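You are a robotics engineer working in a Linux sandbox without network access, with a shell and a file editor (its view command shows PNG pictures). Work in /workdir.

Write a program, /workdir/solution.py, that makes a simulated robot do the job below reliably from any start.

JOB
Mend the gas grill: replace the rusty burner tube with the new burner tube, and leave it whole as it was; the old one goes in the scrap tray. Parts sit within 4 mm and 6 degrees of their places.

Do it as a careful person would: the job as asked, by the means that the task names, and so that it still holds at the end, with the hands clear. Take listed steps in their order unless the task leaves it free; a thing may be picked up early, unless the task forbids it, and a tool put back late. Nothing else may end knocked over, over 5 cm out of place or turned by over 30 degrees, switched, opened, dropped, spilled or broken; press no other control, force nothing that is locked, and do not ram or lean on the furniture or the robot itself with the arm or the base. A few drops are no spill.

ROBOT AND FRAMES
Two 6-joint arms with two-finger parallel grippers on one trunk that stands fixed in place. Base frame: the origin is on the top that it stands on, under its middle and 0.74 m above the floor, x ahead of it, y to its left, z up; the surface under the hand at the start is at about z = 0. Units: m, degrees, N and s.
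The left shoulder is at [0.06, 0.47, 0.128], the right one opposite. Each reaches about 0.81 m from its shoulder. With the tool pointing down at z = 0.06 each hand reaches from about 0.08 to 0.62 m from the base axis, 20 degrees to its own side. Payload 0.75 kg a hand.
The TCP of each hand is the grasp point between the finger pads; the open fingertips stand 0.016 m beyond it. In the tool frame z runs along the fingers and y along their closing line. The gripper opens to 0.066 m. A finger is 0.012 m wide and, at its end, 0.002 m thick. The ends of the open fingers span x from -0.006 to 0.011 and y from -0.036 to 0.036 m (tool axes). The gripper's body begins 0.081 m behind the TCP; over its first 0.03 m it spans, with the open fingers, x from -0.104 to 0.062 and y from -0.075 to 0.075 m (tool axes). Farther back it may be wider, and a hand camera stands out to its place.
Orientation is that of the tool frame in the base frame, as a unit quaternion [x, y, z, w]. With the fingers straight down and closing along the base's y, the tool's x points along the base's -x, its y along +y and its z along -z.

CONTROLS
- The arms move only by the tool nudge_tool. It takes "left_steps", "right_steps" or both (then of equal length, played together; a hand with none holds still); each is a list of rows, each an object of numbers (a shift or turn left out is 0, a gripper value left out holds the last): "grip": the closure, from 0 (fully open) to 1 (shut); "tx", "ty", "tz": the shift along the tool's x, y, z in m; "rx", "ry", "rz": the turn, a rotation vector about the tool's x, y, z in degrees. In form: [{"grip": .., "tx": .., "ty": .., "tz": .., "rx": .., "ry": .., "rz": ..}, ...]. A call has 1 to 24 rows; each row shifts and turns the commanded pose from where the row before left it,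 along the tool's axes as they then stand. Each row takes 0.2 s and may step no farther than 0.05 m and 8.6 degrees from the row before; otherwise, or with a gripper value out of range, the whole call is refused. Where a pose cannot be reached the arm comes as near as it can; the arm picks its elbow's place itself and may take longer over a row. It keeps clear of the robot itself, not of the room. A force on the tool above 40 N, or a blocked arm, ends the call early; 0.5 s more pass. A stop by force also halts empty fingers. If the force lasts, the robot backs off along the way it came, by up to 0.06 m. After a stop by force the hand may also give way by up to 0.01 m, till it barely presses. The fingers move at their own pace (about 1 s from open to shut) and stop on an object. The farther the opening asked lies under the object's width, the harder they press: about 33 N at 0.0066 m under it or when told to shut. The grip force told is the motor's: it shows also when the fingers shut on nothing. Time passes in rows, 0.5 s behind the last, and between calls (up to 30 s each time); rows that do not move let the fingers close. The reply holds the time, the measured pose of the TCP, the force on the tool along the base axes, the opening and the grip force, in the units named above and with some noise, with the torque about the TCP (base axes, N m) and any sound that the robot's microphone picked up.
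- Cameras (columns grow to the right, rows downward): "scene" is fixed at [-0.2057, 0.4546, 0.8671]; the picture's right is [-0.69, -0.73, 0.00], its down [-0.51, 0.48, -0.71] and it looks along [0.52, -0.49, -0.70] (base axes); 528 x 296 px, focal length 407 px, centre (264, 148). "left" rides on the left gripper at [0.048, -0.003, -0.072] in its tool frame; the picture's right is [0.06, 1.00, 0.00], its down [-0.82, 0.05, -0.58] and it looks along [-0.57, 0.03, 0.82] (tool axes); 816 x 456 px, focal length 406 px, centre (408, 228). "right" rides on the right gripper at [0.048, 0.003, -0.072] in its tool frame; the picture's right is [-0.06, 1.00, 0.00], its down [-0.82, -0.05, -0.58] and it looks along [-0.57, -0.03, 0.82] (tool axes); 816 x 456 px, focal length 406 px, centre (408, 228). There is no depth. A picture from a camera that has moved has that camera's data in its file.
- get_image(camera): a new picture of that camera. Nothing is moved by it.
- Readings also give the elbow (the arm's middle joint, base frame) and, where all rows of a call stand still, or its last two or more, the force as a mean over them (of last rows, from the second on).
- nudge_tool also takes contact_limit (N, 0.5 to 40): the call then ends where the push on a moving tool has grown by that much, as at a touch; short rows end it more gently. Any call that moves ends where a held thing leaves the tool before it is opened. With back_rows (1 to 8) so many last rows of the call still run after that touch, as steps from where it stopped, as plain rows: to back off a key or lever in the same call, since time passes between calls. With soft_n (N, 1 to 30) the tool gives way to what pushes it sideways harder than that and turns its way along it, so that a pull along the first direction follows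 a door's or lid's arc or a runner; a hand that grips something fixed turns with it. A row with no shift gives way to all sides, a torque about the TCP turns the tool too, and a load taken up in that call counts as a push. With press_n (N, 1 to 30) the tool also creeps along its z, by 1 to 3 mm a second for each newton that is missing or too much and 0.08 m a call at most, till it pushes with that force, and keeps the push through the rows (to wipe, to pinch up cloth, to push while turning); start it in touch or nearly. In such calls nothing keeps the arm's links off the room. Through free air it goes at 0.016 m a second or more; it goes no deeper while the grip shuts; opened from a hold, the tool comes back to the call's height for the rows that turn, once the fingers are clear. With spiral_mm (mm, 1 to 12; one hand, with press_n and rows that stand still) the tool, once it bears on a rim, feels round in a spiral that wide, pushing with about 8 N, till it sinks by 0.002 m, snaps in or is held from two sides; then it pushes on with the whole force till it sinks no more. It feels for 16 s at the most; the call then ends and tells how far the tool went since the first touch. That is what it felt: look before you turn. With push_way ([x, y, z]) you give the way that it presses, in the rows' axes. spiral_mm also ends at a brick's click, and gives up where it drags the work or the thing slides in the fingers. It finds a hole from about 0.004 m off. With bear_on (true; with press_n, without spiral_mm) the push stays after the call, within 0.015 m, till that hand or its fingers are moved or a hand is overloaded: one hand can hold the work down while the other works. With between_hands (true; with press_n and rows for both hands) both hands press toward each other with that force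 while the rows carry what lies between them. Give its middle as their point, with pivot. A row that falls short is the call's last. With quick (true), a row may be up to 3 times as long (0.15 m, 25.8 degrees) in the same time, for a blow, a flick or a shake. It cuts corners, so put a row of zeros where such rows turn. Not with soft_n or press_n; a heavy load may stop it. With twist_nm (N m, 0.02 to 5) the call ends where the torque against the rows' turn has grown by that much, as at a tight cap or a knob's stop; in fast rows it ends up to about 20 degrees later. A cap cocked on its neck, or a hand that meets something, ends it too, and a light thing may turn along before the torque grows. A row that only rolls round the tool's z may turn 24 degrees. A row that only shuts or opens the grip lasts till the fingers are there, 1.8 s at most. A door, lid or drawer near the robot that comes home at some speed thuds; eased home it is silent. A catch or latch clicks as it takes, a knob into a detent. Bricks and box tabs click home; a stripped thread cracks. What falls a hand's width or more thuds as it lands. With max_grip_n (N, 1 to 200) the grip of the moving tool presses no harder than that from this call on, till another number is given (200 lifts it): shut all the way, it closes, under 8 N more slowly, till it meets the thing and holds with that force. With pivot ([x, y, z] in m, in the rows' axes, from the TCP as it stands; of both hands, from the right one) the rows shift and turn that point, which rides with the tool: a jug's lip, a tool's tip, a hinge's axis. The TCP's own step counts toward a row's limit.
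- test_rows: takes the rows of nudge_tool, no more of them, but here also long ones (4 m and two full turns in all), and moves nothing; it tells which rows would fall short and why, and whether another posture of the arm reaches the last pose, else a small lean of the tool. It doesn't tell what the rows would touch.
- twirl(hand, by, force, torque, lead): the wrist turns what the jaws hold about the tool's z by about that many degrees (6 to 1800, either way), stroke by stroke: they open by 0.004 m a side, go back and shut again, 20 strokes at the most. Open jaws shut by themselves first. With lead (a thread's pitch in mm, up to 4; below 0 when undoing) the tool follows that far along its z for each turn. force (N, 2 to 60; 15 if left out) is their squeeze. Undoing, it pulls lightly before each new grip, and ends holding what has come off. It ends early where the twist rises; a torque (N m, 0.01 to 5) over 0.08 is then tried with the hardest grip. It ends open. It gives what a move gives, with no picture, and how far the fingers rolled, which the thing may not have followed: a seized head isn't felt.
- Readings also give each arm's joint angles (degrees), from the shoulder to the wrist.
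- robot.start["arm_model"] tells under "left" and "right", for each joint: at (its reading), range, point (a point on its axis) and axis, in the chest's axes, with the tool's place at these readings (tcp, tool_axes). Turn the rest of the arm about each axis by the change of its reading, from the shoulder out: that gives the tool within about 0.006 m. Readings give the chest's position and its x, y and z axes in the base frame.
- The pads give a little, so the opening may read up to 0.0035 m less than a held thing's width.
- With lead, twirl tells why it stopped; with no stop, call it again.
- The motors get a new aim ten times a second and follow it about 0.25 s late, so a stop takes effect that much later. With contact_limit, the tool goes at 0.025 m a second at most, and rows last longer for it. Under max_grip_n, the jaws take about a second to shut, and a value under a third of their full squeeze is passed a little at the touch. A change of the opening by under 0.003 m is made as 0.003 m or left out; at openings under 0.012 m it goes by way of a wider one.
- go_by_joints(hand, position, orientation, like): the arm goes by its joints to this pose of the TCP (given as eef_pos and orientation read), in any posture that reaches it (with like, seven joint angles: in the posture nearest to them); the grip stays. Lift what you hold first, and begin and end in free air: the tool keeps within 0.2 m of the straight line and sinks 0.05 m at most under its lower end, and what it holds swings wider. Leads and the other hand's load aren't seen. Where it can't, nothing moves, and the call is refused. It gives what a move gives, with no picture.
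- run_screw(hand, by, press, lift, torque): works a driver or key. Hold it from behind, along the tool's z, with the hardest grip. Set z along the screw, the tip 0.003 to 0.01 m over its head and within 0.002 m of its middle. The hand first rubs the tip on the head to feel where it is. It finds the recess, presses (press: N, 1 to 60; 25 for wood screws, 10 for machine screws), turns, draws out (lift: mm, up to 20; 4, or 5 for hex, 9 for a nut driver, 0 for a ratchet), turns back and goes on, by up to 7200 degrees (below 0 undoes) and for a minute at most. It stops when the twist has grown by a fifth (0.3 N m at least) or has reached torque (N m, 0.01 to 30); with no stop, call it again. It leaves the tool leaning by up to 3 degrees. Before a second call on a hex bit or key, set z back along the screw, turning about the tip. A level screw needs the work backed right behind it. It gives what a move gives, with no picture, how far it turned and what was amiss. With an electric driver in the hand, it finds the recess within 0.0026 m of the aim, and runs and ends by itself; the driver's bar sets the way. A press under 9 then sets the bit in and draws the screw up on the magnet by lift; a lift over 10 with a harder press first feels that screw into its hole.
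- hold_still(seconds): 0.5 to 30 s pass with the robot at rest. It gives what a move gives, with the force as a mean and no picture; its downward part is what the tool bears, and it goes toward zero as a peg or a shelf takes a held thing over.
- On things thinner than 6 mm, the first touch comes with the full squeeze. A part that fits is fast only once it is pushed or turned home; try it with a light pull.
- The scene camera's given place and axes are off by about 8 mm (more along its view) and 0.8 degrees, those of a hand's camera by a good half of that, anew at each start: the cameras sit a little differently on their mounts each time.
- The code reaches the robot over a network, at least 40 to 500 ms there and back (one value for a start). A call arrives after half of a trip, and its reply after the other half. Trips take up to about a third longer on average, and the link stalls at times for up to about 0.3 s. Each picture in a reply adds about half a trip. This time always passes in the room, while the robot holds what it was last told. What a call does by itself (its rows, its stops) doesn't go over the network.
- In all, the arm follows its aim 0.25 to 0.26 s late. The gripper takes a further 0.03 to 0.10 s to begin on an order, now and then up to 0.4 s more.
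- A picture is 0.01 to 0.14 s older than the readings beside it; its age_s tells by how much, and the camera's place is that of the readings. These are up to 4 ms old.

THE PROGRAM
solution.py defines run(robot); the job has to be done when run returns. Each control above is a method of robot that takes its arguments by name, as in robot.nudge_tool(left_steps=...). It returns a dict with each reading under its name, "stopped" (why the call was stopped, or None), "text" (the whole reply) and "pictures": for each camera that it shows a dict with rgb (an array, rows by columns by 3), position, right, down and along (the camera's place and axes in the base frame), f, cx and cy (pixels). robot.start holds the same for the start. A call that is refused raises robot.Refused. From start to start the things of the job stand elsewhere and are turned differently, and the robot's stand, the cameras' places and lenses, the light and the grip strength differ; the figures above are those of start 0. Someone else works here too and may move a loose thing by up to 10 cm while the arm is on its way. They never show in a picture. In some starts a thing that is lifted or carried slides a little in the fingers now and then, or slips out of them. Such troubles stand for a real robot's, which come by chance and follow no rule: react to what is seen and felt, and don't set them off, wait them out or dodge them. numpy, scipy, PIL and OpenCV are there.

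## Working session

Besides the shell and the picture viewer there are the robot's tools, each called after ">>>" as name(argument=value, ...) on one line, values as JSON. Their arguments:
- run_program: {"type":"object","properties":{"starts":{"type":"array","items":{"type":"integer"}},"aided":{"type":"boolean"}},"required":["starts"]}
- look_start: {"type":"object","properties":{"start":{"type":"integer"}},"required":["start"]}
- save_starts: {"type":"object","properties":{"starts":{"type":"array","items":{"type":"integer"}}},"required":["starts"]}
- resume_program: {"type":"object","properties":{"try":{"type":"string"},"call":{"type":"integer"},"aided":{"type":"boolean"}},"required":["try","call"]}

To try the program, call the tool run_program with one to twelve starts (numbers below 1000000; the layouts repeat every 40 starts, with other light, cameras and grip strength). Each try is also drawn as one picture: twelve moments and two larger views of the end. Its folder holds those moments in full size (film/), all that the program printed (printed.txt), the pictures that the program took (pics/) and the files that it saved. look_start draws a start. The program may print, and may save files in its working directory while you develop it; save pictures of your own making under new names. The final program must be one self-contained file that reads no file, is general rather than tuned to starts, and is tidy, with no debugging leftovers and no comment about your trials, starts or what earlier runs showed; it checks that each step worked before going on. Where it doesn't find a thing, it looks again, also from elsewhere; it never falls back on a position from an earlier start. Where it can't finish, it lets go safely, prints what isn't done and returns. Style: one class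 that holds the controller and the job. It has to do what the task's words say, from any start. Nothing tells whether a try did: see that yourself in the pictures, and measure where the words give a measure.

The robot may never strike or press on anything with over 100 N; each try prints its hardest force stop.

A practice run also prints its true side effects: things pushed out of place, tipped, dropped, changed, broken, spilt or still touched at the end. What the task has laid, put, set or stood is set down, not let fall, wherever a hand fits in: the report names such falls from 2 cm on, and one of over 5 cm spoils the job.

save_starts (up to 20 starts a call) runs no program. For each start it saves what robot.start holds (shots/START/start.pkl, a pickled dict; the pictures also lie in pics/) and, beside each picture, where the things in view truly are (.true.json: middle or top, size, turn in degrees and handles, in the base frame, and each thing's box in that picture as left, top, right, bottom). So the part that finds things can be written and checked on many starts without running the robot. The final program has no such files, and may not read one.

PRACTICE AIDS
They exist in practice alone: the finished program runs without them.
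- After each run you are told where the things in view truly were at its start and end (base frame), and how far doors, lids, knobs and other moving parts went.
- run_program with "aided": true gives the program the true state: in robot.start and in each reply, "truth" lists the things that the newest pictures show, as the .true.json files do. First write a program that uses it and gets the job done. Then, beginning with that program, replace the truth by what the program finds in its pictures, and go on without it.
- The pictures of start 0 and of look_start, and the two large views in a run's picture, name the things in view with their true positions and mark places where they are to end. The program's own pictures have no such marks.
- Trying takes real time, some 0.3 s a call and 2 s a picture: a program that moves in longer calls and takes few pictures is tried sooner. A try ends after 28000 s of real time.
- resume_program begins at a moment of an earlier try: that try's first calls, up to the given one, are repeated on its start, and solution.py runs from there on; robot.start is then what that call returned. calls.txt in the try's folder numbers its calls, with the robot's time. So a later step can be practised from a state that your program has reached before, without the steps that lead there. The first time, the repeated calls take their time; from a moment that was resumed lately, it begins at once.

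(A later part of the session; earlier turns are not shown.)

```bash
cd /workdir; cat src/30_control.py | tail -n +131; cat src/35_find.py src/40_choose.py
```

```text
    def set_opening(self, arm, opening):
        row = {"grip": float(np.clip(1 - opening / FULL_OPENING, 0, 1))}
        self.take_in(self.robot.nudge_tool(**{arm.name + "_steps": [row]}))

    def fold(self, arm, bearing=0.0, pitch=0.0):
        """Draw the arm in, high over the table; bearing counts toward the other arm."""
        goal = (flat(*arm.shoulder[:2], -bearing * arm.side)
                @ shift(0.22, 0, 0.29) @ pointing_down(0, pitch))
        distance, angle = gap(self.tool(arm), goal)
        if distance > 0.03 or angle > 8:
            self.swing(arm, goal)

    def make_room(self, arm):
        self.fold(self.right if arm is self.left else self.left)

    def nearer_arm(self, y):
        return self.left if y > 0 else self.right

    # ------------------------------------------------------------ looking

    def picture(self, camera):
        self.fresh = False
        return make_view(self.robot.get_image(camera=camera)["pictures"][camera])

    def look(self, arm):
        """A new view from a hand, with the camera's true pose and the fingers marked as hidden."""
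        view = self.picture(arm.name)
        view.arm, view.joints = arm, inverse(arm, view.pose @ inv(arm.stated_eye))
        self.place_view(view)
        hide_fingers(view, self.opening(arm))
        return view

    def look_at(self, arm, target, height, around=0.0, pitch=0.0):
        self.make_room(arm)
        self.swing(arm, self.viewpoint(arm, np.array(target), height, around, pitch))
        return self.look(arm)

    @staticmethod
    def place_view(view):
        view.tool = forward(view.arm, view.joints + view.arm.offset)
        view.pose = view.tool @ view.arm.eye

    @staticmethod
    def viewpoint(arm, target, height, around, pitch):
        """A TCP pose at the given height whose camera has the target before it."""
        ahead = (height + 0.072 - target[2]) * np.tan(np.radians(27 + pitch)) - 0.048
        bearing, radius = polar(arm, target)
        place = flat(*target[:2], bearing + around) @ shift(-min(ahead, radius - 0.2), 0, height)
        for _ in range(3):
            x, y = target[:2] - place[:2, 3]
            facing = np.degrees(np.arctan2(y, x)) if ahead < radius - 0.2 else bearing + around
            place = within_reach(arm, shift(*place[:3, 3]) @ pointing_down(facing, pitch))
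        return place

    # ------------------------------------------------------------ calibrating

    def find_own_fingers(self, arm):
        """Learn from the outline of its fingers how a camera sits on the hand.

        A fit that is less than clear has to be confirmed before another background.
        """
        eyes = []
        for bearing, pitch in product((0, 25, -20, 50), (-12, 5)):
            self.fold(arm, bearing, pitch)
            view = self.look(arm)
            view.hidden[:] = 0
            result = best_fit(view, finger_edges(self.opening(arm)), view.tool, view.pose,
                              (0.005, 0.005, 0.009, 0.4, 0.4, 0.4), (30, 15, 8, 4, 3), 100)
            eye = inv(result.pose) @ view.pose
            if result.share > (0.66 if any(gap(eye, other)[0] < 0.0007 for other in eyes) else 0.86):
                arm.eye = eye
                return
            eyes.append(eye)
        raise Stuck(f"the {arm.name} camera does not make out its own fingers")

    def spy_grill(self):
        """A rough place of the grill, from the scene camera or else from a hand's."""
        view = self.picture("scene")
        poses = scan(view, WHOLE_GRILL[::3], 0, np.array([0.35, 0.0]), 0.4, np.arange(-180, 0, 3), 4,
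                     cell=0.004, slack=0)
        result = max((fit(view, WHOLE_GRILL, p, p, (0.01, 0.01, 0.008, 0.8, 0.8, 3), (3, 2, 2))
                      for p in poses), key=lambda r: r.merit)
        if result.share > 0.3:
            return flattened(result.pose)
        for y in (0.1, -0.1, 0.35, -0.35):
            view = self.look_at(self.nearer_arm(y), (0.35, y, RIM[2]), 0.3)
            pose = sight_grill(view, WHOLE_GRILL, flat(0.35, y, -90))
            if pose is not None:
                return flattened(pose)
        raise Stuck("the grill is nowhere to be seen")

    def solve_calibration(self, sightings, eyes):
        """Fit the joints' offsets, the cameras' mounts and the grill's place to the sightings."""
        scale = np.r_[[0.001] * 3, np.radians([0.25] * 3)]
        mount = np.r_[[0.0007] * 3, np.radians([0.25] * 3)]

        def misses(v):
            grill = flat(*v[24:])
            return np.array([
                to_vector(inv(grill @ inv(seen)) @ forward(arm, q + v[12 * i:12 * i + 6])
                          @ eyes[i] @ from_vector(v[12 * i + 6:12 * i + 12] * mount)) / scale
                for arm, q, seen in sightings for i in [int(arm is self.right)]])

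        prior = np.tile([1 / 3] * 6 + [1] * 6, 2)
        v = least_squares(lambda v: np.r_[misses(v).ravel(), v[:24] * prior],
                          np.r_[np.zeros(24), self.grill[:2, 3], yaw_of(self.grill)]).x
        for arm, eye, values in zip(self.arms, eyes, v[:24].reshape(2, 12)):
            arm.offset, arm.eye = values[:6], eye @ from_vector(values[6:] * mount)
        self.grill = flat(*v[24:])

    def calibrate(self):
        """Look at the grill from several sides with each hand, to learn the joints' errors."""
        for arm in self.arms:
            self.find_own_fingers(arm)
        eyes = [arm.eye for arm in self.arms]
        self.grill = self.spy_grill()
        views, sightings = [], []
        for arm in self.arms:
            count = 0
            for height, around, pitch in GRILL_VIEWS:
                view = self.look_at(arm, raised(self.grill, RIM[2])[:3, 3], height, around, pitch)
                pose = sight_grill(view, WHOLE_GRILL, self.grill)
                if pose is not None:
                    self.grill = self.grill if views else flattened(pose)
                    views.append(view)
                    sightings.append((arm, view.joints, inv(view.pose) @ pose))
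                    self.solve_calibration(sightings, eyes)
                    count += 1
                if count == 4:
                    break
            if count < 2:
                raise Stuck(f"the {arm.name} camera does not make out the grill")
        for view in views:
            self.place_view(view)
        return views
    # ------------------------------------------------------------ finding things

    def survey(self, views):
        """Find the rusty side of the grill, the tray, the new tube and the bare table."""
        rust = [sum(rustiness(view, self.grill @ turn("z", yaw) @ self.old.seat).sum() for view in views)
                for yaw in (0, 180)]
        if max(rust) < 2 * min(rust) + 20:
            raise Stuck("no burner tube stands out as the rusty one")
        self.grill = self.grill @ turn("z", 180 * np.argmax(rust))
        for part in (self.grate, self.shield, self.old):
            part.pose, part.seen = self.grill @ part.seat, True
        around = []
        for arm in reversed(self.arms):
            self.make_room(arm)
            for bearing in (65, 25, -15):
                self.fold(arm, bearing, 6)
                around.append(self.look(arm))
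        for thing in (self.tray, self.new):
            if not any(self.recognise(view, thing, (view.tool @ shift(-0.13, 0, 0.29))[:3, 3], 0.3)
                       for view in around):
                self.search(thing)
        self.bare = bare_table(views + around, self.boxes())

    def in_grill(self, pose):
        return over(self.grill, RIM, pose)

    def looks_right(self, view, thing, result):
        """Whether a fit is good, and shows that very thing rather than its like."""
        pose, roll = levelled(result.pose)
        strange = roll and not expected(thing, result.pose, (0.02, 10))
        if result.share + 0.18 * expected(thing, result.pose) < 0.6 or result.hits < (100 if strange else 38):
            return False
        if thing is self.tray:
            return share_of(yellowness(view, pose)) > 0.5
        x, _, z = (inv(self.grill) @ pose)[:3, 3]
        if x < -0.03 and 0.03 < z < 0.112:  # its twin in the other half of the grill
            return False
        if thing is self.new and strange and share_of(gleam(view, pose)) < 0.6:
            return False
        if thing is self.old or thing is self.new:
            return (len(colours_at(view, apply(pose, TUBE_ENDS))) > 0
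                    and (share_of(rustiness(view, pose)) > 0.4) == (thing is self.old))
        return True

    def recognise(self, view, thing, centre, half, rolls=None):
        """Find a thing in a view, up to half from centre; keep its pose and tell if it was there."""
        beside = SimpleNamespace(**{**vars(view), "hidden": view.hidden.copy()})
        hide(beside, apply(self.grill, box_corners(GRILL_BOXES[0])))
        poses, levels = [] if thing.pose is None else [thing.pose @ rolled(thing.roll)], [0, 0.015]
        if thing is not self.tray and norm(centre[:2] - self.grill[:2, 3]) < 0.25:
            poses += list(self.grill @ thing.seat @ turn("z", (0, 180)))
            levels[1:1] = thing.seat[2, 3], RIM[2]
        for z in levels:
            poses += guess_poses(view if z > 0.03 else beside, thing, z, centre, half,
                                 rolls or [resting(thing.roll)])
            results = [track(view if self.in_grill(pose) else beside, thing, pose, pose,
                             (0.003, 0.003, 0.003, 1.5, 2, 1.5)) for pose in poses]
            poses, results = [], [result for result in results if self.looks_right(view, thing, result)]
            thing.seen = bool(results)
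            if thing.seen:
                best = max(results, key=lambda r: r.merit + 8 * expected(thing, r.pose))
                pose, thing.roll = levelled(best.pose)
                thing.pose = pose if thing.pose is None else alike(thing, pose, thing.pose)
                break
        return thing.seen

    def search(self, thing):
        """Look for a thing where it was last, round about there, and then all over the table."""
        places, rolls = [(x, y, 0) for y, x in product((-0.15, -0.4, 0.15, 0.4), (0.4, 0.2))], None
        if thing.pose is not None:
            x, y = thing.pose[:2, 3]
            places, rolls = [(x, y, 0), (x, y, 55), (x, y, -55)] + places, RESTING_ROLLS
        for x, y, around in places:
            target = np.array([x, y, 0.1 * self.in_grill(shift(x, y))])
            view = self.look_at(self.nearer_arm(y), target, 0.24, around)
            if self.recognise(view, thing, target, 0.2, rolls):
                return
        raise Stuck(f"the {thing.name} is nowhere to be seen")

    def search_grill(self):
        """Look whether the grill has been shifted; what lies in it has gone along."""
        for height, around, pitch in GRILL_VIEWS:
            view = self.look_at(self.nearer_arm(self.grill[1, 3]), raised(self.grill, RIM[2])[:3, 3],
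                                height, around, pitch)
            pose = sight_grill(view, OTHER_HALF, self.grill)
            if pose is not None:
                pose = flattened(pose @ shift(z=RIM[2]))
                if np.greater(gap(pose, self.grill), (0.003, 0.7)).any():
                    for part in self.parts:
                        if self.in_grill(part.pose):
                            part.pose = pose @ inv(self.grill) @ part.pose
                    self.grill = pose
                self.grill_seen = True
                return
        raise Stuck("the grill is no longer to be seen")

    def grill_stays(self, view):
        """Whether what shows of the grill past a held part is where it should be."""
        result = best_fit(view, OTHER_HALF, self.grill, raised(self.grill, RIM[2]),
                          (0.002, 0.002, 0.002, 0.4, 0.4, 0.5), reaches_for(view, view.tool, 0.004), 5)
        return result.share > 0.2

    def tray_stays(self, view):
        """Whether what shows of the tray past a held part is where it should be."""
        pose = self.tray.pose
        result = track(view, self.tray, pose, pose, (0.003, 0.003, 0.002, 1, 1, 1.5))
        return result.share > 0.4 and (~yellowness(view, result.pose)).sum() < 8

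    def see_in_hand(self, part):
        """Measure how the part lies in the fingers; return the view, with the part as hidden."""
        view = self.look(part.way.arm)
        pose = track_in_hand(view, part)
        part.seen = pose is not None
        if part.seen:
            hold(part, inv(view.tool) @ pose)
        part.pose = view.tool @ part.held
        for solid in part.solids:
            hide(view, apply(part.pose, solid))
        return view

    # ------------------------------------------------------------ choosing a way

    def boxes(self, *leave_out, fittings=True):
        """What stands on the table, each thing as poses and sizes of boxes."""
        things = [thing for thing in self.parts + [self.tray]
                  if thing.pose is not None and not any(thing is other for other in leave_out)]
        return (ROBOT_BOXES + [(self.grill, size) for size in GRILL_BOXES[:None if fittings else 1]]
                + [(thing.pose, thing.size) for thing in things])

    def surroundings(self, part, pose):
        """The crowding map for a hand that works on the part at pose; None within the grill.

        Low things are light, so at need a fingertip may nudge them aside.
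        """
        if self.in_grill(pose):
            return None
        in_tray = over(self.tray.pose, self.tray.size, pose)
        costs = crowding_map(self.boxes(part, self.tray if in_tray else None), self.bare)
        costs[0] = np.minimum(costs[0], np.maximum(costs[1], 7))
        return costs

    def efforts(self, arm, part, poses):
        """For poses that lie near each other and all grasps, what it costs to take or set the part."""
        costs = self.surroundings(part, poses[0])
        total = effort(arm, part, poses, part.grasps, costs)
        if costs is None:
            return total + cramping(self.grill, poses[:, None] @ part.grasps, part.spread)
        cells = map_cells(apply(poses, part.outline))
        roofed = footprints([(self.grill, size) for size in GRILL_BOXES])[cells[..., 1], cells[..., 0]]
        return total + IMPOSSIBLE * roofed.any(-1)[:, None]

    def parking(self, arm, part, costs, count):
        """Places on the table and their costs; those ahead of the shoulder are out of the way."""
        poses, crowded = table_spots(part, [arm], costs, count)
        x, y = (poses[:, :2, 3] - arm.shoulder[:2]).T
        return poses, crowded + 4 * np.maximum(np.abs(y) - 0.05, 0) + 3 * np.maximum(x - 0.3, 0)

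    def goals(self, arm, part, place, costs):
        """Poses that put the part in its place, and their costs for each grasp."""
        if place == TABLE:
            poses, extra = self.parking(arm, part, costs, 1000)
            return poses, effort(arm, part, poses, part.grasps, costs) + extra[:, None]
        if place == UPRIGHT:
            poses, extra = self.parking(arm, part, costs, 3000)
            poses, grasps = raised(poses, 0.003), rolled(righting(part)) @ part.grasps
            too_low = apply(grasps, body_points(part.spread))[..., 2].min(-1) < 0.016
            return poses, effort(arm, part, poses, grasps, costs) + extra[:, None] + IMPOSSIBLE * too_low
        if place == SEAT:
            poses = (self.grill @ part.seat)[None]
            return poses, self.efforts(arm, part, poses)
        x, askew, yaw = np.array(list(product((-0.02, 0, 0.02), (-6, 0, 6), (0, 180)))).T
        poses = flattened(self.tray.pose) @ shift(x, 0, 0.004) @ turn("z", askew + yaw)
        return poses, self.efforts(arm, part, poses) + ((x / 0.02) ** 2 + (askew / 8) ** 2)[:, None]

    def plan(self, part, place):
        """The next move of the part: straight to its place, or to where it can be taken anew."""
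        costs = crowding_map(self.boxes(part), self.bare)
        takes, sets, ways = {}, {}, []
        for arm in self.arms:
            takes[arm.name] = (self.efforts(arm, part, part.pose[None])[0] + part.awkward
                               + part.shunned[arm.name])
            poses, sets[arm.name] = self.goals(arm, part, place, costs)
            ways.append(cheapest(arm, part, poses, part.grasps, takes[arm.name] + sets[arm.name],
                                 costs, place))
        easiest = min(take.min() for take in takes.values())
        if easiest > 4 and abs(part.pose[2, 3]) < 0.01 and not self.lies_at(part, TRAY):
            drag = self.plan_drag(part)
            if drag.cost + HANDOVER_COST < easiest:
                return drag
        for first, second in product(self.arms, self.arms):
            onward = sets[second.name].min(0) + part.awkward + part.shunned[second.name] + HANDOVER_COST
            if takes[first.name].min() + onward.min() + 1 < min(way.cost for way in ways):
                poses, extra = table_spots(part, (first, second), costs, 1500)
                extra += (effort(second, part, poses, part.grasps, costs) + onward).min(1)
                total = (takes[first.name] + effort(first, part, poses, part.grasps, costs)
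                         + extra[:, None])
                ways.append(cheapest(first, part, poses, part.grasps, total, costs, TABLE))
        return min(ways, key=lambda way: way.cost)

    def plan_drag(self, part):
        """A grasp anywhere on the part, to slide it over the table to where it can be lifted."""
        costs = crowding_map(self.boxes(part), self.bare)
        x, y = np.array([(x, y) for x, y in product(np.arange(-5, 6) * 0.02, repeat=2)
                         if 0.01 < np.hypot(x, y) < 0.11]).T
        poses = shift(x, y) @ part.pose
        extra = np.min([effort(arm, part, poses, part.grasps, costs) + part.awkward
                        + part.shunned[arm.name] for arm in self.arms], axis=(0, 2))
        extra += (crowding(costs, apply(poses, part.outline)) + 10 * np.hypot(x, y)
                  + crowding(crowding_map(self.boxes(part, fittings=False), self.bare),
                             apply(shift(x / 2, y / 2) @ part.pose, part.outline)) / 4)
        awkward = np.resize(part.awkward, len(part.drags)) / 2 + 10 * norm(part.drags[:, :2, 3], axis=1)
        ways = []
        for arm in self.arms:
            total = effort(arm, part, np.array([part.pose, *poses]), part.drags, costs)
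            total = (total[0] + total[1:]) / 2 + awkward + extra[:, None]
            i, j = np.unravel_index(total.argmin(), total.shape)
            ways.append(SimpleNamespace(cost=total[i, j], arm=arm, grasp=part.drags[j], goal=poses[i],
                                        place=ASIDE))
        return min(ways, key=lambda way: way.cost)

    def plan_retreat(self, part):
        """A way to the table for a part that is in the hand already."""
        arm, grasps = part.way.arm, part.way.grasp[None]
        costs = crowding_map(self.boxes(part), self.bare)
        poses, extra = self.parking(arm, part, costs, 20000)
        total = effort(arm, part, poses, grasps, costs) + extra[:, None]
        return cheapest(arm, part, poses, grasps, total, costs, TABLE)

    @staticmethod
    def shun(part):
        """Make the grasp that has failed, and those like it, dearer for that arm."""
        part.shunned[part.way.arm.name] += [2.0 * (gap(grasp, part.way.grasp)[1] < 10)
                                            for grasp in part.grasps]
```

```bash
cd /workdir; cat src/45_job.py src/50_run.py; tail -n +205 src/10_vision.py; head -75 src/20_models.py
```

```text
    # ------------------------------------------------------------ taking a part

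    @staticmethod
    def shaft(part, pose, grasp, start=None, end=None):
        """TCP poses that move the part from start to end above pose; None is the carrying height."""
        top = max(CARRY_HEIGHT - pose[2, 3], STRAIGHT_RISE + 0.01)
        start, end = (top if rise is None else rise for rise in (start, end))
        steps = np.sin(np.linspace(0, np.pi / 2, 4 + int(abs(end - start) / 0.007))[1:]) ** 2
        lean = best_lean(part.way.arm, part, pose, grasp)
        return lifted(part.way.arm, part, pose, lean, start + steps * (end - start)) @ grasp

    def above(self, part, pose, grasp):
        return self.shaft(part, pose, grasp)[-1]

    def approach(self, part, grasp, start=None, end=None):
        """The shaft over a part that lies still, for open fingers."""
        return slanted(part.pose @ grasp, self.shaft(part, part.pose, grasp, start, end))

    def withdraw(self, part):
        """Stop pressing, open the fingers just clear of the part and draw them up."""
        arm = part.way.arm
        self.refresh()
        self.glide(arm, self.tool(arm), touching=True)
        self.set_opening(arm, part.spread)
        part.held = None
        self.follow(arm, self.approach(part, inv(part.pose) @ self.tool(arm), 0))
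        self.set_opening(arm, FULL_OPENING)

    def still_there(self, part):
        """Look whether the part lies about where the hand expects it."""
        before, roll = part.pose, part.roll
        if (self.recognise(self.look(part.way.arm), part, before[:3, 3], 0.12)
                and np.less(gap(before @ rolled(roll), part.pose @ rolled(part.roll)), (0.013, 8)).all()):
            return True
        self.grill_seen &= not self.in_grill(before)
        if not part.seen:
            self.shun(part)
        return False

    def grip(self, part):
        """From just over the part, bring the fingers round it and shut them; tell if they hold it."""
        arm, tool = part.way.arm, part.pose @ part.way.grasp
        if not (self.settle(arm, slanted(tool, raised(tool, STRAIGHT_RISE - 0.005)), 0.0015, 0.004)
                and self.settle(arm, tool, 0.001, 0.0012) and gap(self.tool(arm), tool)[0] < 0.004):
            return False
        hold(part, inv(self.tool(arm)) @ part.pose)
        part.lay = part.pose
        self.set_opening(arm, 0)
        return abs(self.opening(arm) - part.width) < 0.004

    def take(self, part):
        """Go to the part, looking at it from high and from low, and grip it; tell if that worked."""
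        arm, grasp = part.way.arm, part.way.grasp
        self.make_room(arm)
        if not self.swing(arm, self.above(part, part.pose, grasp)):
            self.shun(part)
            return False
        if not self.still_there(part):
            return False
        self.set_opening(arm, part.spread)
        way_up = self.approach(part, grasp, STRAIGHT_RISE)
        arrived = self.follow(arm, self.approach(part, grasp, None, STRAIGHT_RISE))
        if arrived and not self.still_there(part):
            self.follow(arm, way_up)
            self.set_opening(arm, FULL_OPENING)
            return False
        if arrived and self.grip(part):
            return True
        self.shun(part)
        self.withdraw(part)
        return False

    def lift(self, part):
        """Raise the gripped part to the carrying height, or lower it again if it catches; tell which."""
        self.see_in_hand(part)
        part.lay = part.pose
        if part.untouched and sits(part, self.grill @ part.seat, 0.004, 0.0055):
            for user in (self.old, self.new) if part is self.old else (part,):
                user.seat = inv(self.grill) @ raised(flattened(part.lay), part.lay[2, 3])
        part.untouched = False
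        arm, grasp = part.way.arm, inv(part.held)
        stages = part.stages if self.in_grill(part.lay) else ()
        if (all(self.settle(arm, raised(part.lay, rise) @ grasp, 0.001, 0.003) for rise in stages)
                and self.carry(part, self.shaft(part, part.lay, grasp, max(stages, default=0)))):
            self.see_in_hand(part)
            self.settle(arm, self.above(part, part.lay, part.aloft), 0.003, 0.003)
            self.check_hold(part)
            return True
        self.check_hold(part)
        self.shun(part)
        self.glide(arm, part.lay @ grasp, touching=True)
        return False

    def check_hold(self, part):
        if self.opening(part.way.arm) < 0.7 * part.width or "left the tool" in str(self.reply["stopped"]):
            raise Lost

    def carry(self, part, poses, touching=False):
        arrived = self.follow(part.way.arm, poses, touching)
        self.check_hold(part)
        return arrived

    # ------------------------------------------------------------ putting a part down

    def drag(self, part):
        arm = part.way.arm
        self.glide(arm, raised(part.way.goal, 0.001) @ part.grasp, touching=True)
        part.pose = self.tool(arm) @ part.held

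    @staticmethod
    def turn_over(part):
        """From here on, handle the held tube as it is to be set down: rolled toward upright."""
        angle = righting(part)
        part.roll += angle
        part.way.grasp = rolled(angle) @ part.way.grasp
        hold(part, part.held @ rolled(-angle))

    def bring_over(self, part, goal):
        """Swing the held part over goal; return whether it got there."""
        arm = part.way.arm
        self.refresh()
        return any(self.carry(part, arc(arm, self.tool(arm), self.above(part, goal, part.aloft)))
                   for _ in range(2))

    def set_down(self, part, goal):
        """Lower the part onto the table or into the tray; return whether it got there."""
        arm = part.way.arm
        if not self.carry(part, self.shaft(part, goal, part.aloft, None, 0.015)):
            return False
        self.see_in_hand(part)
        self.glide(arm, raised(goal, -0.001) @ part.grasp, 0.003, touching=True)
        part.pose = self.tool(arm) @ inv(part.grasp)
        return part.pose[2, 3] < goal[2, 3] + 0.012

    def slide_in(self, part, goal):
        """Lower the grate into its pocket; return whether it sits.

        Where it lands on a wall, it is pushed toward its low side, which the other wall stops.
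        """
        arm, aim = part.way.arm, np.zeros(3)
        for _ in range(5):
            for rise in (part.entry, 0.015, 0.011, -0.001):
                self.glide(arm, shift(*aim) @ raised(goal, rise) @ part.grasp, 0.002, touching=rise < 0)
            for pushes_left in (2, 1, 0):
                seated, height = self.feels_seated(part, goal), part.pose[2, 3] - goal[2, 3]
                if seated and height < 0.0025:
                    return True
                lean = (part.pose[:3, 2] - goal[:3, 2]) * (1, 1, 0)
                downhill = lean / (norm(lean) + 0.001)
                if not (pushes_left and part.seen and height < 0.006 and sits(part, goal, 0.012, 0.012)):
                    break
                pressed = raised(self.tool(arm), -height - 0.001)
                self.carry(part, [shift(*downhill * push) @ pressed for push in PUSH], True)
            aim += 0.0015 * downhill
            self.glide(arm, raised(self.tool(arm), STRAIGHT_RISE))
            if not self.well_held(part):
                break
        return False

    def fit_in(self, part, goal):
        """Lower the part onto its supports, feeling round for them; return whether it sits."""
        arm = part.way.arm
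        circle = [shift(0.003 * np.cos(a), 0.003 * np.sin(a)) for a in np.linspace(0, 4 * np.pi, 19)]
        for x, y in ((0, 0), (0, 0.002), (0, -0.002), (0.002, 0), (-0.002, 0)):
            if not self.settle(arm, goal @ shift(x, y, part.entry) @ part.grasp, 0.0007, 0.002):
                break
            self.glide(arm, goal @ shift(x, y, -0.003) @ part.grasp, 0.002, touching=True)
            if self.feels_seated(part, goal):
                return True
            self.carry(part, raised(goal, -0.004) @ np.array(circle + [shift()] * 2) @ part.grasp, True)
            if self.feels_seated(part, goal):
                return True
            self.glide(arm, raised(self.tool(arm), STRAIGHT_RISE))
            if not self.well_held(part):
                break
        self.check_hold(part)
        return False

    def feels_seated(self, part, goal):
        self.check_hold(part)
        self.see_in_hand(part)
        return part.seen and sits(part, goal, 0.0055)

    def well_held(self, part):
        self.check_hold(part)
        self.see_in_hand(part)
        return part.seen and part.skew < MOST_SKEW

    def seat(self, part, goal):
        """From above its seat, lower the part into it; return whether it may be let go."""
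        self.settle(part.way.arm, self.above(part, goal, part.aloft), 0.001, 0.003)
        return (self.carry(part, self.shaft(part, goal, part.aloft, None, STRAIGHT_RISE))
                and self.well_held(part)
                and (self.slide_in if part is self.grate else self.fit_in)(part, goal))

    def lay_down(self, part):
        """From above the goal of its way, lower the part to it; return whether it rests there."""
        view, goal = self.see_in_hand(part), part.way.goal
        if part.way.place == SEAT:
            self.grill_seen = self.grill_stays(view) and part.skew < MOST_SKEW and self.seat(part, goal)
            return self.grill_seen
        if part.way.place == TRAY:
            self.tray.seen = self.tray_stays(view) and self.set_down(part, goal)
            return self.tray.seen
        return self.set_down(part, goal)

    def put(self, part):
        """Carry the held part to the goal of its way and set it there, or else on the table."""
        for _ in range(4):
            if self.bring_over(part, part.way.goal) and self.lay_down(part):
                return
            if part.way.place == TABLE:
                self.bare &= footprints([(part.way.goal, part.size)]) == 0
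            self.shun(part)
            part.pose = self.tool(part.way.arm) @ inv(part.aloft)
            if part.pose[2, 3] < CARRY_HEIGHT - 0.008:
                self.carry(part, self.shaft(part, part.pose, part.aloft, 0))
            part.way = self.plan_retreat(part)
        raise Stuck(f"the {part.name} cannot be set down")

    # ------------------------------------------------------------ the job

    def lies_at(self, part, place):
        if place == SEAT:
            return not part.roll and sits(part, self.grill @ part.seat, 0.0035)
        if place == TRAY:
            return all(over(self.tray.pose, self.tray.size, shift(*corner))
                       for corner in apply(part.pose, part.corners)) and part.pose[2, 3] < 0.012
        return part.pose[2, 3] < 0.02 and not self.in_grill(part.pose)

    def move(self, part):
        """Take the part along its way, and look where it has got to."""
        arm = part.way.arm
        if not self.take(part):
            return
        try:
            if part.way.place == ASIDE:
                self.drag(part)
            elif self.lift(part):
                if part.way.place == UPRIGHT:
                    self.turn_over(part)
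                self.put(part)
        except Lost:
            part.pose, part.seen = self.tool(arm) @ inv(part.grasp), False
            self.withdraw(part)
            if norm(part.pose[:2, 3] - part.lay[:2, 3]) < 0.03:
                part.pose = part.lay
        else:
            self.withdraw(part)
            part.roll = resting(part.roll)
            self.recognise(self.look(arm), part, part.pose[:3, 3], 0.12)
        self.tray.seen &= not over(self.tray.pose, self.tray.size, part.pose)

    def bring(self, part, place):
        """Move a part until it is seen to lie in its place."""
        for _ in range(14):
            if not self.grill_seen:
                self.search_grill()
            for thing in (self.tray, part):
                if not thing.seen:
                    self.search(thing)
            if self.lies_at(part, place):
                return
            part.way = self.plan(part, UPRIGHT if place == SEAT and part.roll else place)
            if part.way.cost > IMPOSSIBLE:
                raise Stuck(f"no arm can bring the {part.name} to the {place}")
            self.move(part)
        raise Stuck(f"the {part.name} does not get to the {place}")

    def mend(self):
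        for arm in self.arms:
            self.fold(arm)
        self.survey(self.calibrate())
        while self.todo:
            part, place = self.todo[0]
            if place == TRAY and self.in_grill(part.pose) and self.plan(part, TRAY).cost > 7:
                # The way to the tray is cramped; there is more room once the new tube is in.
                self.todo[:2] = (part, TABLE), self.todo[1], (part, TRAY)
            else:
                self.bring(part, place)
                self.todo.pop(0)

    def stand_clear(self):
        """Put back what a hand still holds, and draw both arms in."""
        for part in self.parts:
            if part.held is not None:
                with suppress(Lost):
                    self.bring_over(part, part.lay)
                    self.set_down(part, part.lay)
                self.withdraw(part)
        for arm in self.arms:
            self.fold(arm)
def run(robot):
    job = GrillRepair(robot)
    try:
        job.mend()
    except (Stuck, robot.Refused, np.linalg.LinAlgError) as trouble:
        print(f"Stopped: {trouble}.")
        print("Not done:", ", ".join(f"{part.name} to the {place}" for part, place in job.todo))
    job.stand_clear()
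def scan(view, model, z, centre, half, yaws, count, cell=0.002, slack=1):
    """Slide and turn a model that rests at height z over a square; return its best poses."""
    model = moved(model, shift(z=z))
    level = np.median(model[:, 2])
    size = round(half / cell)
    side, pad = 2 * size + 1, round((norm(model[:, :2], axis=1).max() + 0.06) / cell)
    rgb, shown = top_view(view, centre, (size + pad) * cell, level, cell)
    shown = cv2.erode(shown.astype(np.uint8), np.ones((2 * slack + 3,) * 2)).astype(np.float32)
    slopes, responses = gradients(rgb, 0.5), {}

    def response(channel, octant):
        if (channel, octant) not in responses:
            normal = np.array([np.cos(octant * np.pi / 8), np.sin(octant * np.pi / 8)])
            responses[channel, octant] = shown * (
                stripes(view, rgb, channel, normal, cell) if channel in (STEEL, RUST)
                else borders(slopes, channel, normal, slack))
        return responses[channel, octant]

    eye = view.pose[:3, 3]
    scores = np.zeros((len(yaws), side, side), np.float32)
    for score, yaw in zip(scores, yaws):
        points, normals, shows = outline_in(view, model, flat(*centre[:2], yaw))
        marks = []
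        for ray in (points, points + 1e-4 * np.c_[-normals[:, 1], normals[:, 0], 0 * shows]):
            ray = ray @ view.pose[:3, :3].T
            marks.append(eye[:2] + ray[:, :2] * (level - eye[2]) / ray[:, 2:])
        run = marks[1] - marks[0]
        octants = np.round(np.arctan2(run[:, 0], -run[:, 1]) * 8 / np.pi).astype(int) % 16
        cells = np.clip(np.round((marks[0] - centre[:2]) / cell).astype(int), -pad, pad) + pad
        for (i, j), octant, channel in zip(cells[shows], octants[shows], model[shows, CHANNEL]):
            score += response(int(channel), octant)[j:j + side, i:i + side]
    poses = []
    for _ in range(count):
        k, j, i = np.unravel_index(scores.argmax(), scores.shape)
        poses.append(flat(centre[0] + (i - size) * cell, centre[1] + (j - size) * cell, yaws[k], z))
        near = np.abs((np.asarray(yaws) - yaws[k] + 90) % 180 - 90) < 10
        scores[near, max(j - 5, 0):j + 6, max(i - 5, 0):i + 6] = -np.inf
    return poses


def reaches_for(view, pose, distance):
    """How many pixels to search, round by round, for something up to that far from pose."""
    first = np.clip(distance * view.f / norm(view.pose[:3, 3] - pose[:3, 3]), 5, 30)
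    return [round(first), round(0.6 * first), max(round(0.3 * first), 3), 3, 2]


def colours_at(view, points):
    """The colours at those of the points, in the base frame, that the view shows."""
    uv = pixels(view, apply(inv(view.pose), points))[None]
    return sample(view.rgb, uv)[sample(view.hidden, uv, 1, cv2.INTER_NEAREST) == 0]


def hide_fingers(view, opening):
    """Mark the fingers as hidden; they are grey, so their colour is the camera's tint."""
    for side in (-1, 1):
        hide(view, apply(view.tool, finger_hull(opening, side)))
    grey = view.rgb[cv2.erode(view.hidden, np.ones((25, 25))) > 0] + 8.0
    view.tint = np.median(grey / grey[:, 1:2], axis=0)


# ---------------------------------------------------------------- the things

RIM = (0.166, 0.116, 0.128)
HALF_PITCH = 0.084
PADS = shift(z=0.008)
RESTING_ROLLS = (0, 98, -98, 180)
TUBE_ENDS = np.array([(0, -0.094, 0.026), (0, 0.098, 0.003)])


def rim_edges():
    a, b, z = RIM
    return np.vstack([edge((s * a, -b, z), (s * a, b, z), (s, 0, 0), 30, RED) for s in (-1, 1)]
                     + [edge((-a, s * b, z), (a, s * b, z), (0, s, 0), 40, RED) for s in (-1, 1)])


def grate_edges(fine=False):
    rows = [bar((-0.07, y, 0.0155), (0.07, y, 0.0155), 0.0024, 16 if fine else 8)
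            for y in np.arange(-5, 6) * 0.022]
    for s in (-1, 1):
        rows.append(edge((s * 0.08, -0.112, 0.018), (s * 0.08, 0.112, 0.018), (-s, 0, 0), 40))
        for y in np.arange(-4.5, 5) * 0.022:
            rows.append(edge((s * 0.074, y - 0.006, 0.018), (s * 0.074, y + 0.006, 0.018), (s, 0, 0), 2))
            if fine:
                rows.append(edge((s * 0.074, y - 0.006, 0.012), (s * 0.074, y + 0.006, 0.012), (0, 0, 1), 3,
                                 EITHER, facing=(-0.7 * s, 0, 0)))
        rows += [edge((s * 0.074, e * 0.114, 0.018), (s * 0.08, e * 0.114, 0.018), (0, -e, 0), 3)
                 for e in (-1, 1)]
    return np.vstack(rows)


def shield_edges():
    rows = []
    for s in (-1, 1):
        for y in np.arange(-2, 3) * 0.0492:
            rows += [edge((s * 0.026, y + e * 0.0146, 0.0129), (s * 0.002, y + e * 0.0146, 0.025),
                          (0, -e, 0), 5) for e in (-1, 1)]
            rows.append(edge((s * 0.0281, y - 0.014, 0.0119), (s * 0.0281, y + 0.014, 0.0119),
                             (-s, 0, 0), 6, EITHER))
        for y in np.arange(-1.5, 2) * 0.0492:
            rows += [edge((s * x, y - 0.008, 0.0118), (s * x, y + 0.008, 0.0118), (s * e, 0, 0), 3)
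                     for x, e in ((0.0281, -1), (0.0259, 1))]
    return np.vstack(rows)


def rolled(angle):
    """A turn of a tube round its own axis."""
    return shift(z=0.013) @ turn("y", angle) @ shift(z=-0.013)


def tube_edges():
    """The collar with its window lies toward -y, the wedge and the tab with its hole toward +y."""
    top, under = (0, 0, 5), (0, 0, -3)
    rows = [bar((0, -0.076, 0.013), (0, 0.06, 0.013), 0.01106, 24, EITHER),
            bar((0, -0.07, 0.013), (0, 0.064, 0.013), 0.01106, 14, EITHER, under),
            bar((0, -0.106, 0.013), (0, -0.082, 0.013), 0.013, 5, EITHER),
            edge((-0.011, 0.0693, 0.0238), (0.011, 0.0693, 0.0238), (0, 1, 0), 20, EITHER, facing=top),
            edge((-0.011, 0.07, 0.002), (0.011, 0.07, 0.002), (0, 1, 0), 8, EITHER, facing=under),
            edge((-0.014, 0.1095, 0.0025), (0.014, 0.1095, 0.0025), (0, 1, 0), 8, EITHER,
                 facing=(0, 0.21, 0.98)),
            edge((-0.014, 0.1095, 0), (0.014, 0.1095, 0), (0, 1, 0), 12, EITHER, facing=under),
            spot(np.array([0, 0.0983, 0]), (0, 0.0035, 0), (0.0035, 0, 0), 10, EITHER),
            spot(np.array([0, 0.0983, 0.0025]), (0.0035, 0, 0), (0, 0.0035, 0), 10)]
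    rows[-1][:, FACING] = 0, 0.37, 0.93
    ports = np.vstack([spot(np.array([0, k * 0.008, 0.0241]), (0.00104, 0, 0), (0, 0.00104, 0),
                            8 if abs(k) == 8 else 4) for k in range(-8, 9)])
    ports[:, FACING] *= 1.6
    for y, angle in product((-0.1085, -0.0785), range(75, 286, 15)):
        rows.append(moved(edge((-0.001, y, 0.026), (0.001, y, 0.026), (0, 1, 0), 1, EITHER,
                               facing=(0, 0, 1.2)), rolled(angle)))
    for s in (-1, 1):
        inward, side = (-s, 0, 0), (0.6 * s, 0, 0)
        rows += [moved(ports, rolled(s * 38)),
                 edge((s * 0.0038, -0.1017, 0.0258), (s * 0.0038, -0.0863, 0.0258), (s, 0, 0), 6, facing=top),
                 edge((-0.0038, s * 0.0077 - 0.094, 0.0258), (0.0038, s * 0.0077 - 0.094, 0.0258),
                      (0, s, 0), 6, facing=top),
```

```bash
cd /workdir; cat dev/w.sh; bash dev/w.sh 032_start156 250 380 170 | head -150
```

```text
# w.sh run from to
awk -v a=$2 -v b=$3 '{ if (match($0,/^\[[0-9]+/)) n=substr($0,2,RLENGTH-1)+0; else if ($1=="!") n=$2+0; if (n>=a && n<=b) print }' /workdir/runs/$1/log.txt | grep -v "lies_at .* False" | sed 's/; the commanded pose.*//; s/  */ /g' | cut -c1-${4:-200}
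[250 v55] settle 1 [-0.4 -0.2 1.1] 0.15
[251 v55] grip True 0.69/128 op 0.0480
[252 v56] in hand 0.70/102 op 0.0480 slide [ 0. -0.1 0.6 -0.4 0. 0.6] skew 0.0 at (0.442 0.481 0.001 yaw -3 tilt 0.4) F [ 0.6 0.1 -0.5] TRUE err [ 8.9 -2.7 0.6] yaw 0 til
 ! 254 nudge_tool stopped in row 13 (left hand): the held thing left the tool
[255 v56] touch miss(grill axes) [ 0.4 -0.3 0.2] [-0.1 -0.1 0. ] F [-0.2 -1.1 -0.8]
[260 v57] recognise grate True 0.93/460 (0.445 0.482 0.001 yaw -6 tilt 0.3) roll 0 [ 2.9 1.1 0.6 0.1 0.1 -3.1] TRUE err [ 8.9 -2.7 1.2] yaw 0 tilt 0
[260 v57] PLAN grate seat -> seat left 2.1 (-1 p16 r5 y0) (0.259 -0.051 0.107 yaw -135 tilt 0.0)
[263 v58] recognise grate True 0.81/176 (0.445 0.482 0.001 yaw -6 tilt 0.6) roll 0 [ 0.1 -0.6 0.3 -0.1 0.3 0.1] TRUE err [ 9. -3.3 1.5] yaw 0 tilt 0
[266 v59] recognise grate True 0.70/133 (0.445 0.483 0.001 yaw -6 tilt 0.6) roll 0 [ 0.1 1. -0.5 -0.1 -0.1 0.1] TRUE err [ 9.2 -2.3 0.9] yaw 0 tilt 0
[268 v59] settle 2 [-0.7 0.6 -0.5] 0.22
[274 v59] settle 6 [1.4 0. 1.7] 0.33
[275 v59] grip True 0.70/133 op 0.0484
[276 v60] in hand 0.73/108 op 0.0484 slide [-0. 0.7 -0.3 -0. -0. -0.1] skew 0.0 at (0.446 0.483 0.001 yaw -6 tilt 0.4) F [-2. -0.2 0. ] TRUE err [ 8.6 -2.7 0.8] yaw 0 til
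[279 v61] in hand 0.74/108 0.76/56 op 0.0469 slide [ 0.4 -1.8 1.5 -3.7 -1.1 0.5] skew 0.0 at (0.445 0.482 0.143 yaw -5 tilt 3.8) F [ 0.3 -0.1 -5.8] TRUE err [ 8.8 -2.6 1.
[281 v61] settle 2 [-1.3 0.8 0.7] 0.40
[284 v62] in hand 0.74/109 op 0.0469 slide [-0. 0. 0.1 -0.2 -0.1 0.1] skew 0.0 at [-5.2 -3.3 28.5 -1. 2. -0.2] F [-2.9 5.6 -5.3] TRUE err [ 1.7 1.5 -0.3] yaw -0 tilt 2
[284 v62] grill_stays True 0.74/109 0.44/9 [-0.8 0.1 -1.5 -0.1 0.1 0.1]
[288 v62] settle 4 [ 0.6 -0.6 -0.6] 0.15
[290 v63] in hand 0.74/108 op 0.0469 slide [-0.1 -0. 0.1 0.2 0.1 -0. ] skew 0.0 at [-1.7 -2.4 30.2 0.2 0.1 0.2] F [ 3.8 -8. -2.8] TRUE err [2. 1.7 0.4] yaw 0 tilt 0
[290 v63] slide_in
[292 v63] step miss [-0.8 -1.5 0.6]
[293 v63] step miss [-0.6 -1. 2.3]
[294 v63] step miss [-0.1 -0.6 2.8]
[295 v63] touch miss(grill axes) [1.3 1.5 8.6] [ 0.8 -0.6 -0. ] F [-1.5 -1.5 6. ]
[296 v64] in hand 0.73/107 0.76/56 op 0.0462 slide [-0.7 -0.9 0.3 -3.2 3. 0.4] skew 1.0 at [-0.2 -1.9 7.7 -2.3 2.4 0.5] F [0. 2.1 6. ] TRUE err [ 2.2 0.8 -0.1] yaw 0 tilt
[299 v65] in hand 0.52/80 0.45/33 op 0.0416 slide [0. 0. 0. 0. 0. 0.] skew 1.0 at [ 0.3 -2.4 41.6 -1.9 2.2 0.7] F [-0.5 0.6 -5.9] TRUE err [3.5 0.9 1.8] yaw -1 tilt 17
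[299 v65] seat False
[299 v65] RETREAT grate 0.3 (0.450 0.470 0.000 yaw 0 tilt 0.0)
 ! 301 nudge_tool stopped in row 14 (left hand): the held thing left the tool
[302 v65] touch miss(grill axes) [ 1.9 0.2 -0.3] [ 0.2 0.4 -1.6] F [ 2.3 -4. -3. ]
 ! 303 nudge_tool None ["left hand out of reach, approached as far as the arm can: row 1 (row 1: the arm can't take that pose from this posture; short by 0.0 m and 5.0 de
[314 v68] search_grill 0.92/56 0.66/131 [ 0. 0. 0. 0. 0. -0.] [-1.8 -1.4 -0.3 -1. 0.1 -0.7]
[317 v69] recognise grate True 0.73/300 (0.320 0.075 0.122 yaw -121 tilt 4.2) roll 0 [ 43.6 -1.8 -40.4 -1.7 -3.5 -21. ] TRUE err [ 4. -1.6 1.5] yaw 0 tilt 5
[317 v69] PLAN grate seat -> seat right 2.6 (+180 p24 r0 y0) (0.259 -0.051 0.107 yaw -135 tilt 0.0)
[323 v70] recognise grate True 0.53/125 (0.318 0.074 0.122 yaw -121 tilt 3.8) roll 0 [ 1.3 -0.7 -1. 0.4 0.4 -0.1] TRUE err [ 2.6 -2.5 0.6] yaw 0 tilt 5
[326 v71] recognise grate True 0.51/116 (0.319 0.075 0.122 yaw -120 tilt 4.0) roll 0 [-0.9 -0.2 0.2 -0.2 -0.1 0.3] TRUE err [ 2.9 -1.6 0.7] yaw 1 tilt 5
[329 v71] settle 3 [ 0.3 0.2 -0.3] 0.12
[335 v71] settle 6 [0.1 0.6 3.1] 0.52
[336 v71] grip True 0.51/116 op 0.0484
[337 v72] in hand 0.66/106 0.65/53 op 0.0484 slide [0. 0.1 0.9 0.1 0.1 1.2] skew 0.0 at [-131.7 -43.9 14.7 -0.3 -3.9 15.7] F [-0.6 -3.2 9.7] TRUE err [ 2.8 -2.5 0.9] yaw 
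[340 v73] in hand 0.64/104 0.66/54 op 0.0484 slide [ 0. 0. -0. 0.1 0.1 0. ] skew 0.0 at [-130.6 -44.7 43.9 -1.6 1.6 15.5] F [ 3.6 7.5 -2.4] TRUE err [ 2.1 -3.5 0.2] yaw -
[345 v73] settle 5 [-0.4 0.3 -1.1] 0.35
[347 v74] in hand 0.67/108 0.68/55 op 0.0484 slide [-0.2 -0. -0.1 -0.2 0.4 0.1] skew 0.0 at [ 1.8 0. 41.3 -0.4 0.8 0.3] F [-0.6 1.4 -2. ] TRUE err [ 1.2 -2.6 -0.5] yaw 0 
[347 v74] grill_stays True 0.67/108 0.68/55 0.59/72 [-0.2 1.3 -0. -0.1 -0. -0. ]
[350 v74] settle 3 [-0.8 0. 0.2] 0.35
[352 v75] in hand 0.63/103 0.65/53 op 0.0484 slide [ 0.1 -0. 0.1 -0. -0.3 -0.1] skew 0.0 at [ 1. -0.8 29.8 -0. -0.4 0.2] F [ 0.7 -0.1 -1.8] TRUE err [ 0.2 -2.3 0. ] yaw 0
[352 v75] slide_in
[354 v75] step miss [-0.2 -0.9 1.5]
[355 v75] step miss [-0.9 0.3 0.5]
[356 v75] step miss [0.3 0.2 1.7]
[357 v75] touch miss(grill axes) [-1.3 -1.5 9.1] [-0.5 1.1 -0.9] F [ 5. 1.6 10.5]
[358 v76] in hand 0.66/106 0.65/54 op 0.0484 slide [-0.2 -0.3 0.3 -0.9 0.9 -1.2] skew 0.0 at [-1.2 -1.6 7.9 -1.4 2. -1.9] F [-2.4 -4.7 10.5] TRUE err [ 0.1 -2.6 0.1] yaw 
[361 v77] in hand 0.69/110 0.70/58 op 0.0484 slide [ 0.2 -0.2 0.2 -0.3 -0.4 0.1] skew 0.0 at [-0.4 -4.6 39.5 -1.9 1.8 -1.3] F [-0.3 0.9 -6.1] TRUE err [ 0.5 -2.1 -0.3] ya
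[363 v77] step miss [ 0.1 3.1 -1.7]
[364 v77] step miss [0.3 1.2 0.7]
[365 v77] step miss [0.2 0.8 1.2]
[366 v77] touch miss(grill axes) [-1.7 -1.2 7.2] [-0.2 0.8 -0.3] F [4.7 0.9 7.5]
[367 v78] in hand 0.62/97 0.52/44 op 0.0473 slide [-0.4 -0.7 2. -1.8 2.1 -0.6] skew 0.0 at [-0.7 -0.9 8. -2.2 2.9 -0.9] F [-2.7 -4. 7.5] TRUE err [ 1.2 -1.6 0.2] yaw 0 ti
[370 v79] in hand 0.65/102 0.64/53 op 0.0473 slide [ 0.2 -0.1 0. 0. -0.6 -0.6] skew 0.0 at [-0.5 -0.6 40.5 -2.2 2.4 -1.7] F [ 0.6 -0.2 -6. ] TRUE err [ 1.3 -1.9 -0.3] yaw
[372 v79] step miss [0.2 0.2 0.4]
[373 v79] step miss [-0.8 -1.1 0.2]
[374 v79] step miss [-0.2 -0.5 1. ]
[375 v79] touch miss(grill axes) [-0.2 -0.4 0.3] [ 0.2 0.5 -0.1] F [ 0.5 0.5 -0.4]
[376 v80] in hand 0.68/104 0.59/46 op 0.0460 slide [ 0.2 -0.5 3.2 -1.2 -0.3 0.1] skew 0.0 at [ 2.5 1.1 2.1 -1.2 0.1 0.2] F [ 0. -0.7 -0.4] TRUE err [ 1.6 -0.9 -0.6] yaw 0
[376 v80] seat True
[378 v80] touch miss(grill axes) [0.1 0.1 0.1] [-0. 0.3 -0.1] F [-3.8 -1.6 -3.8]
```

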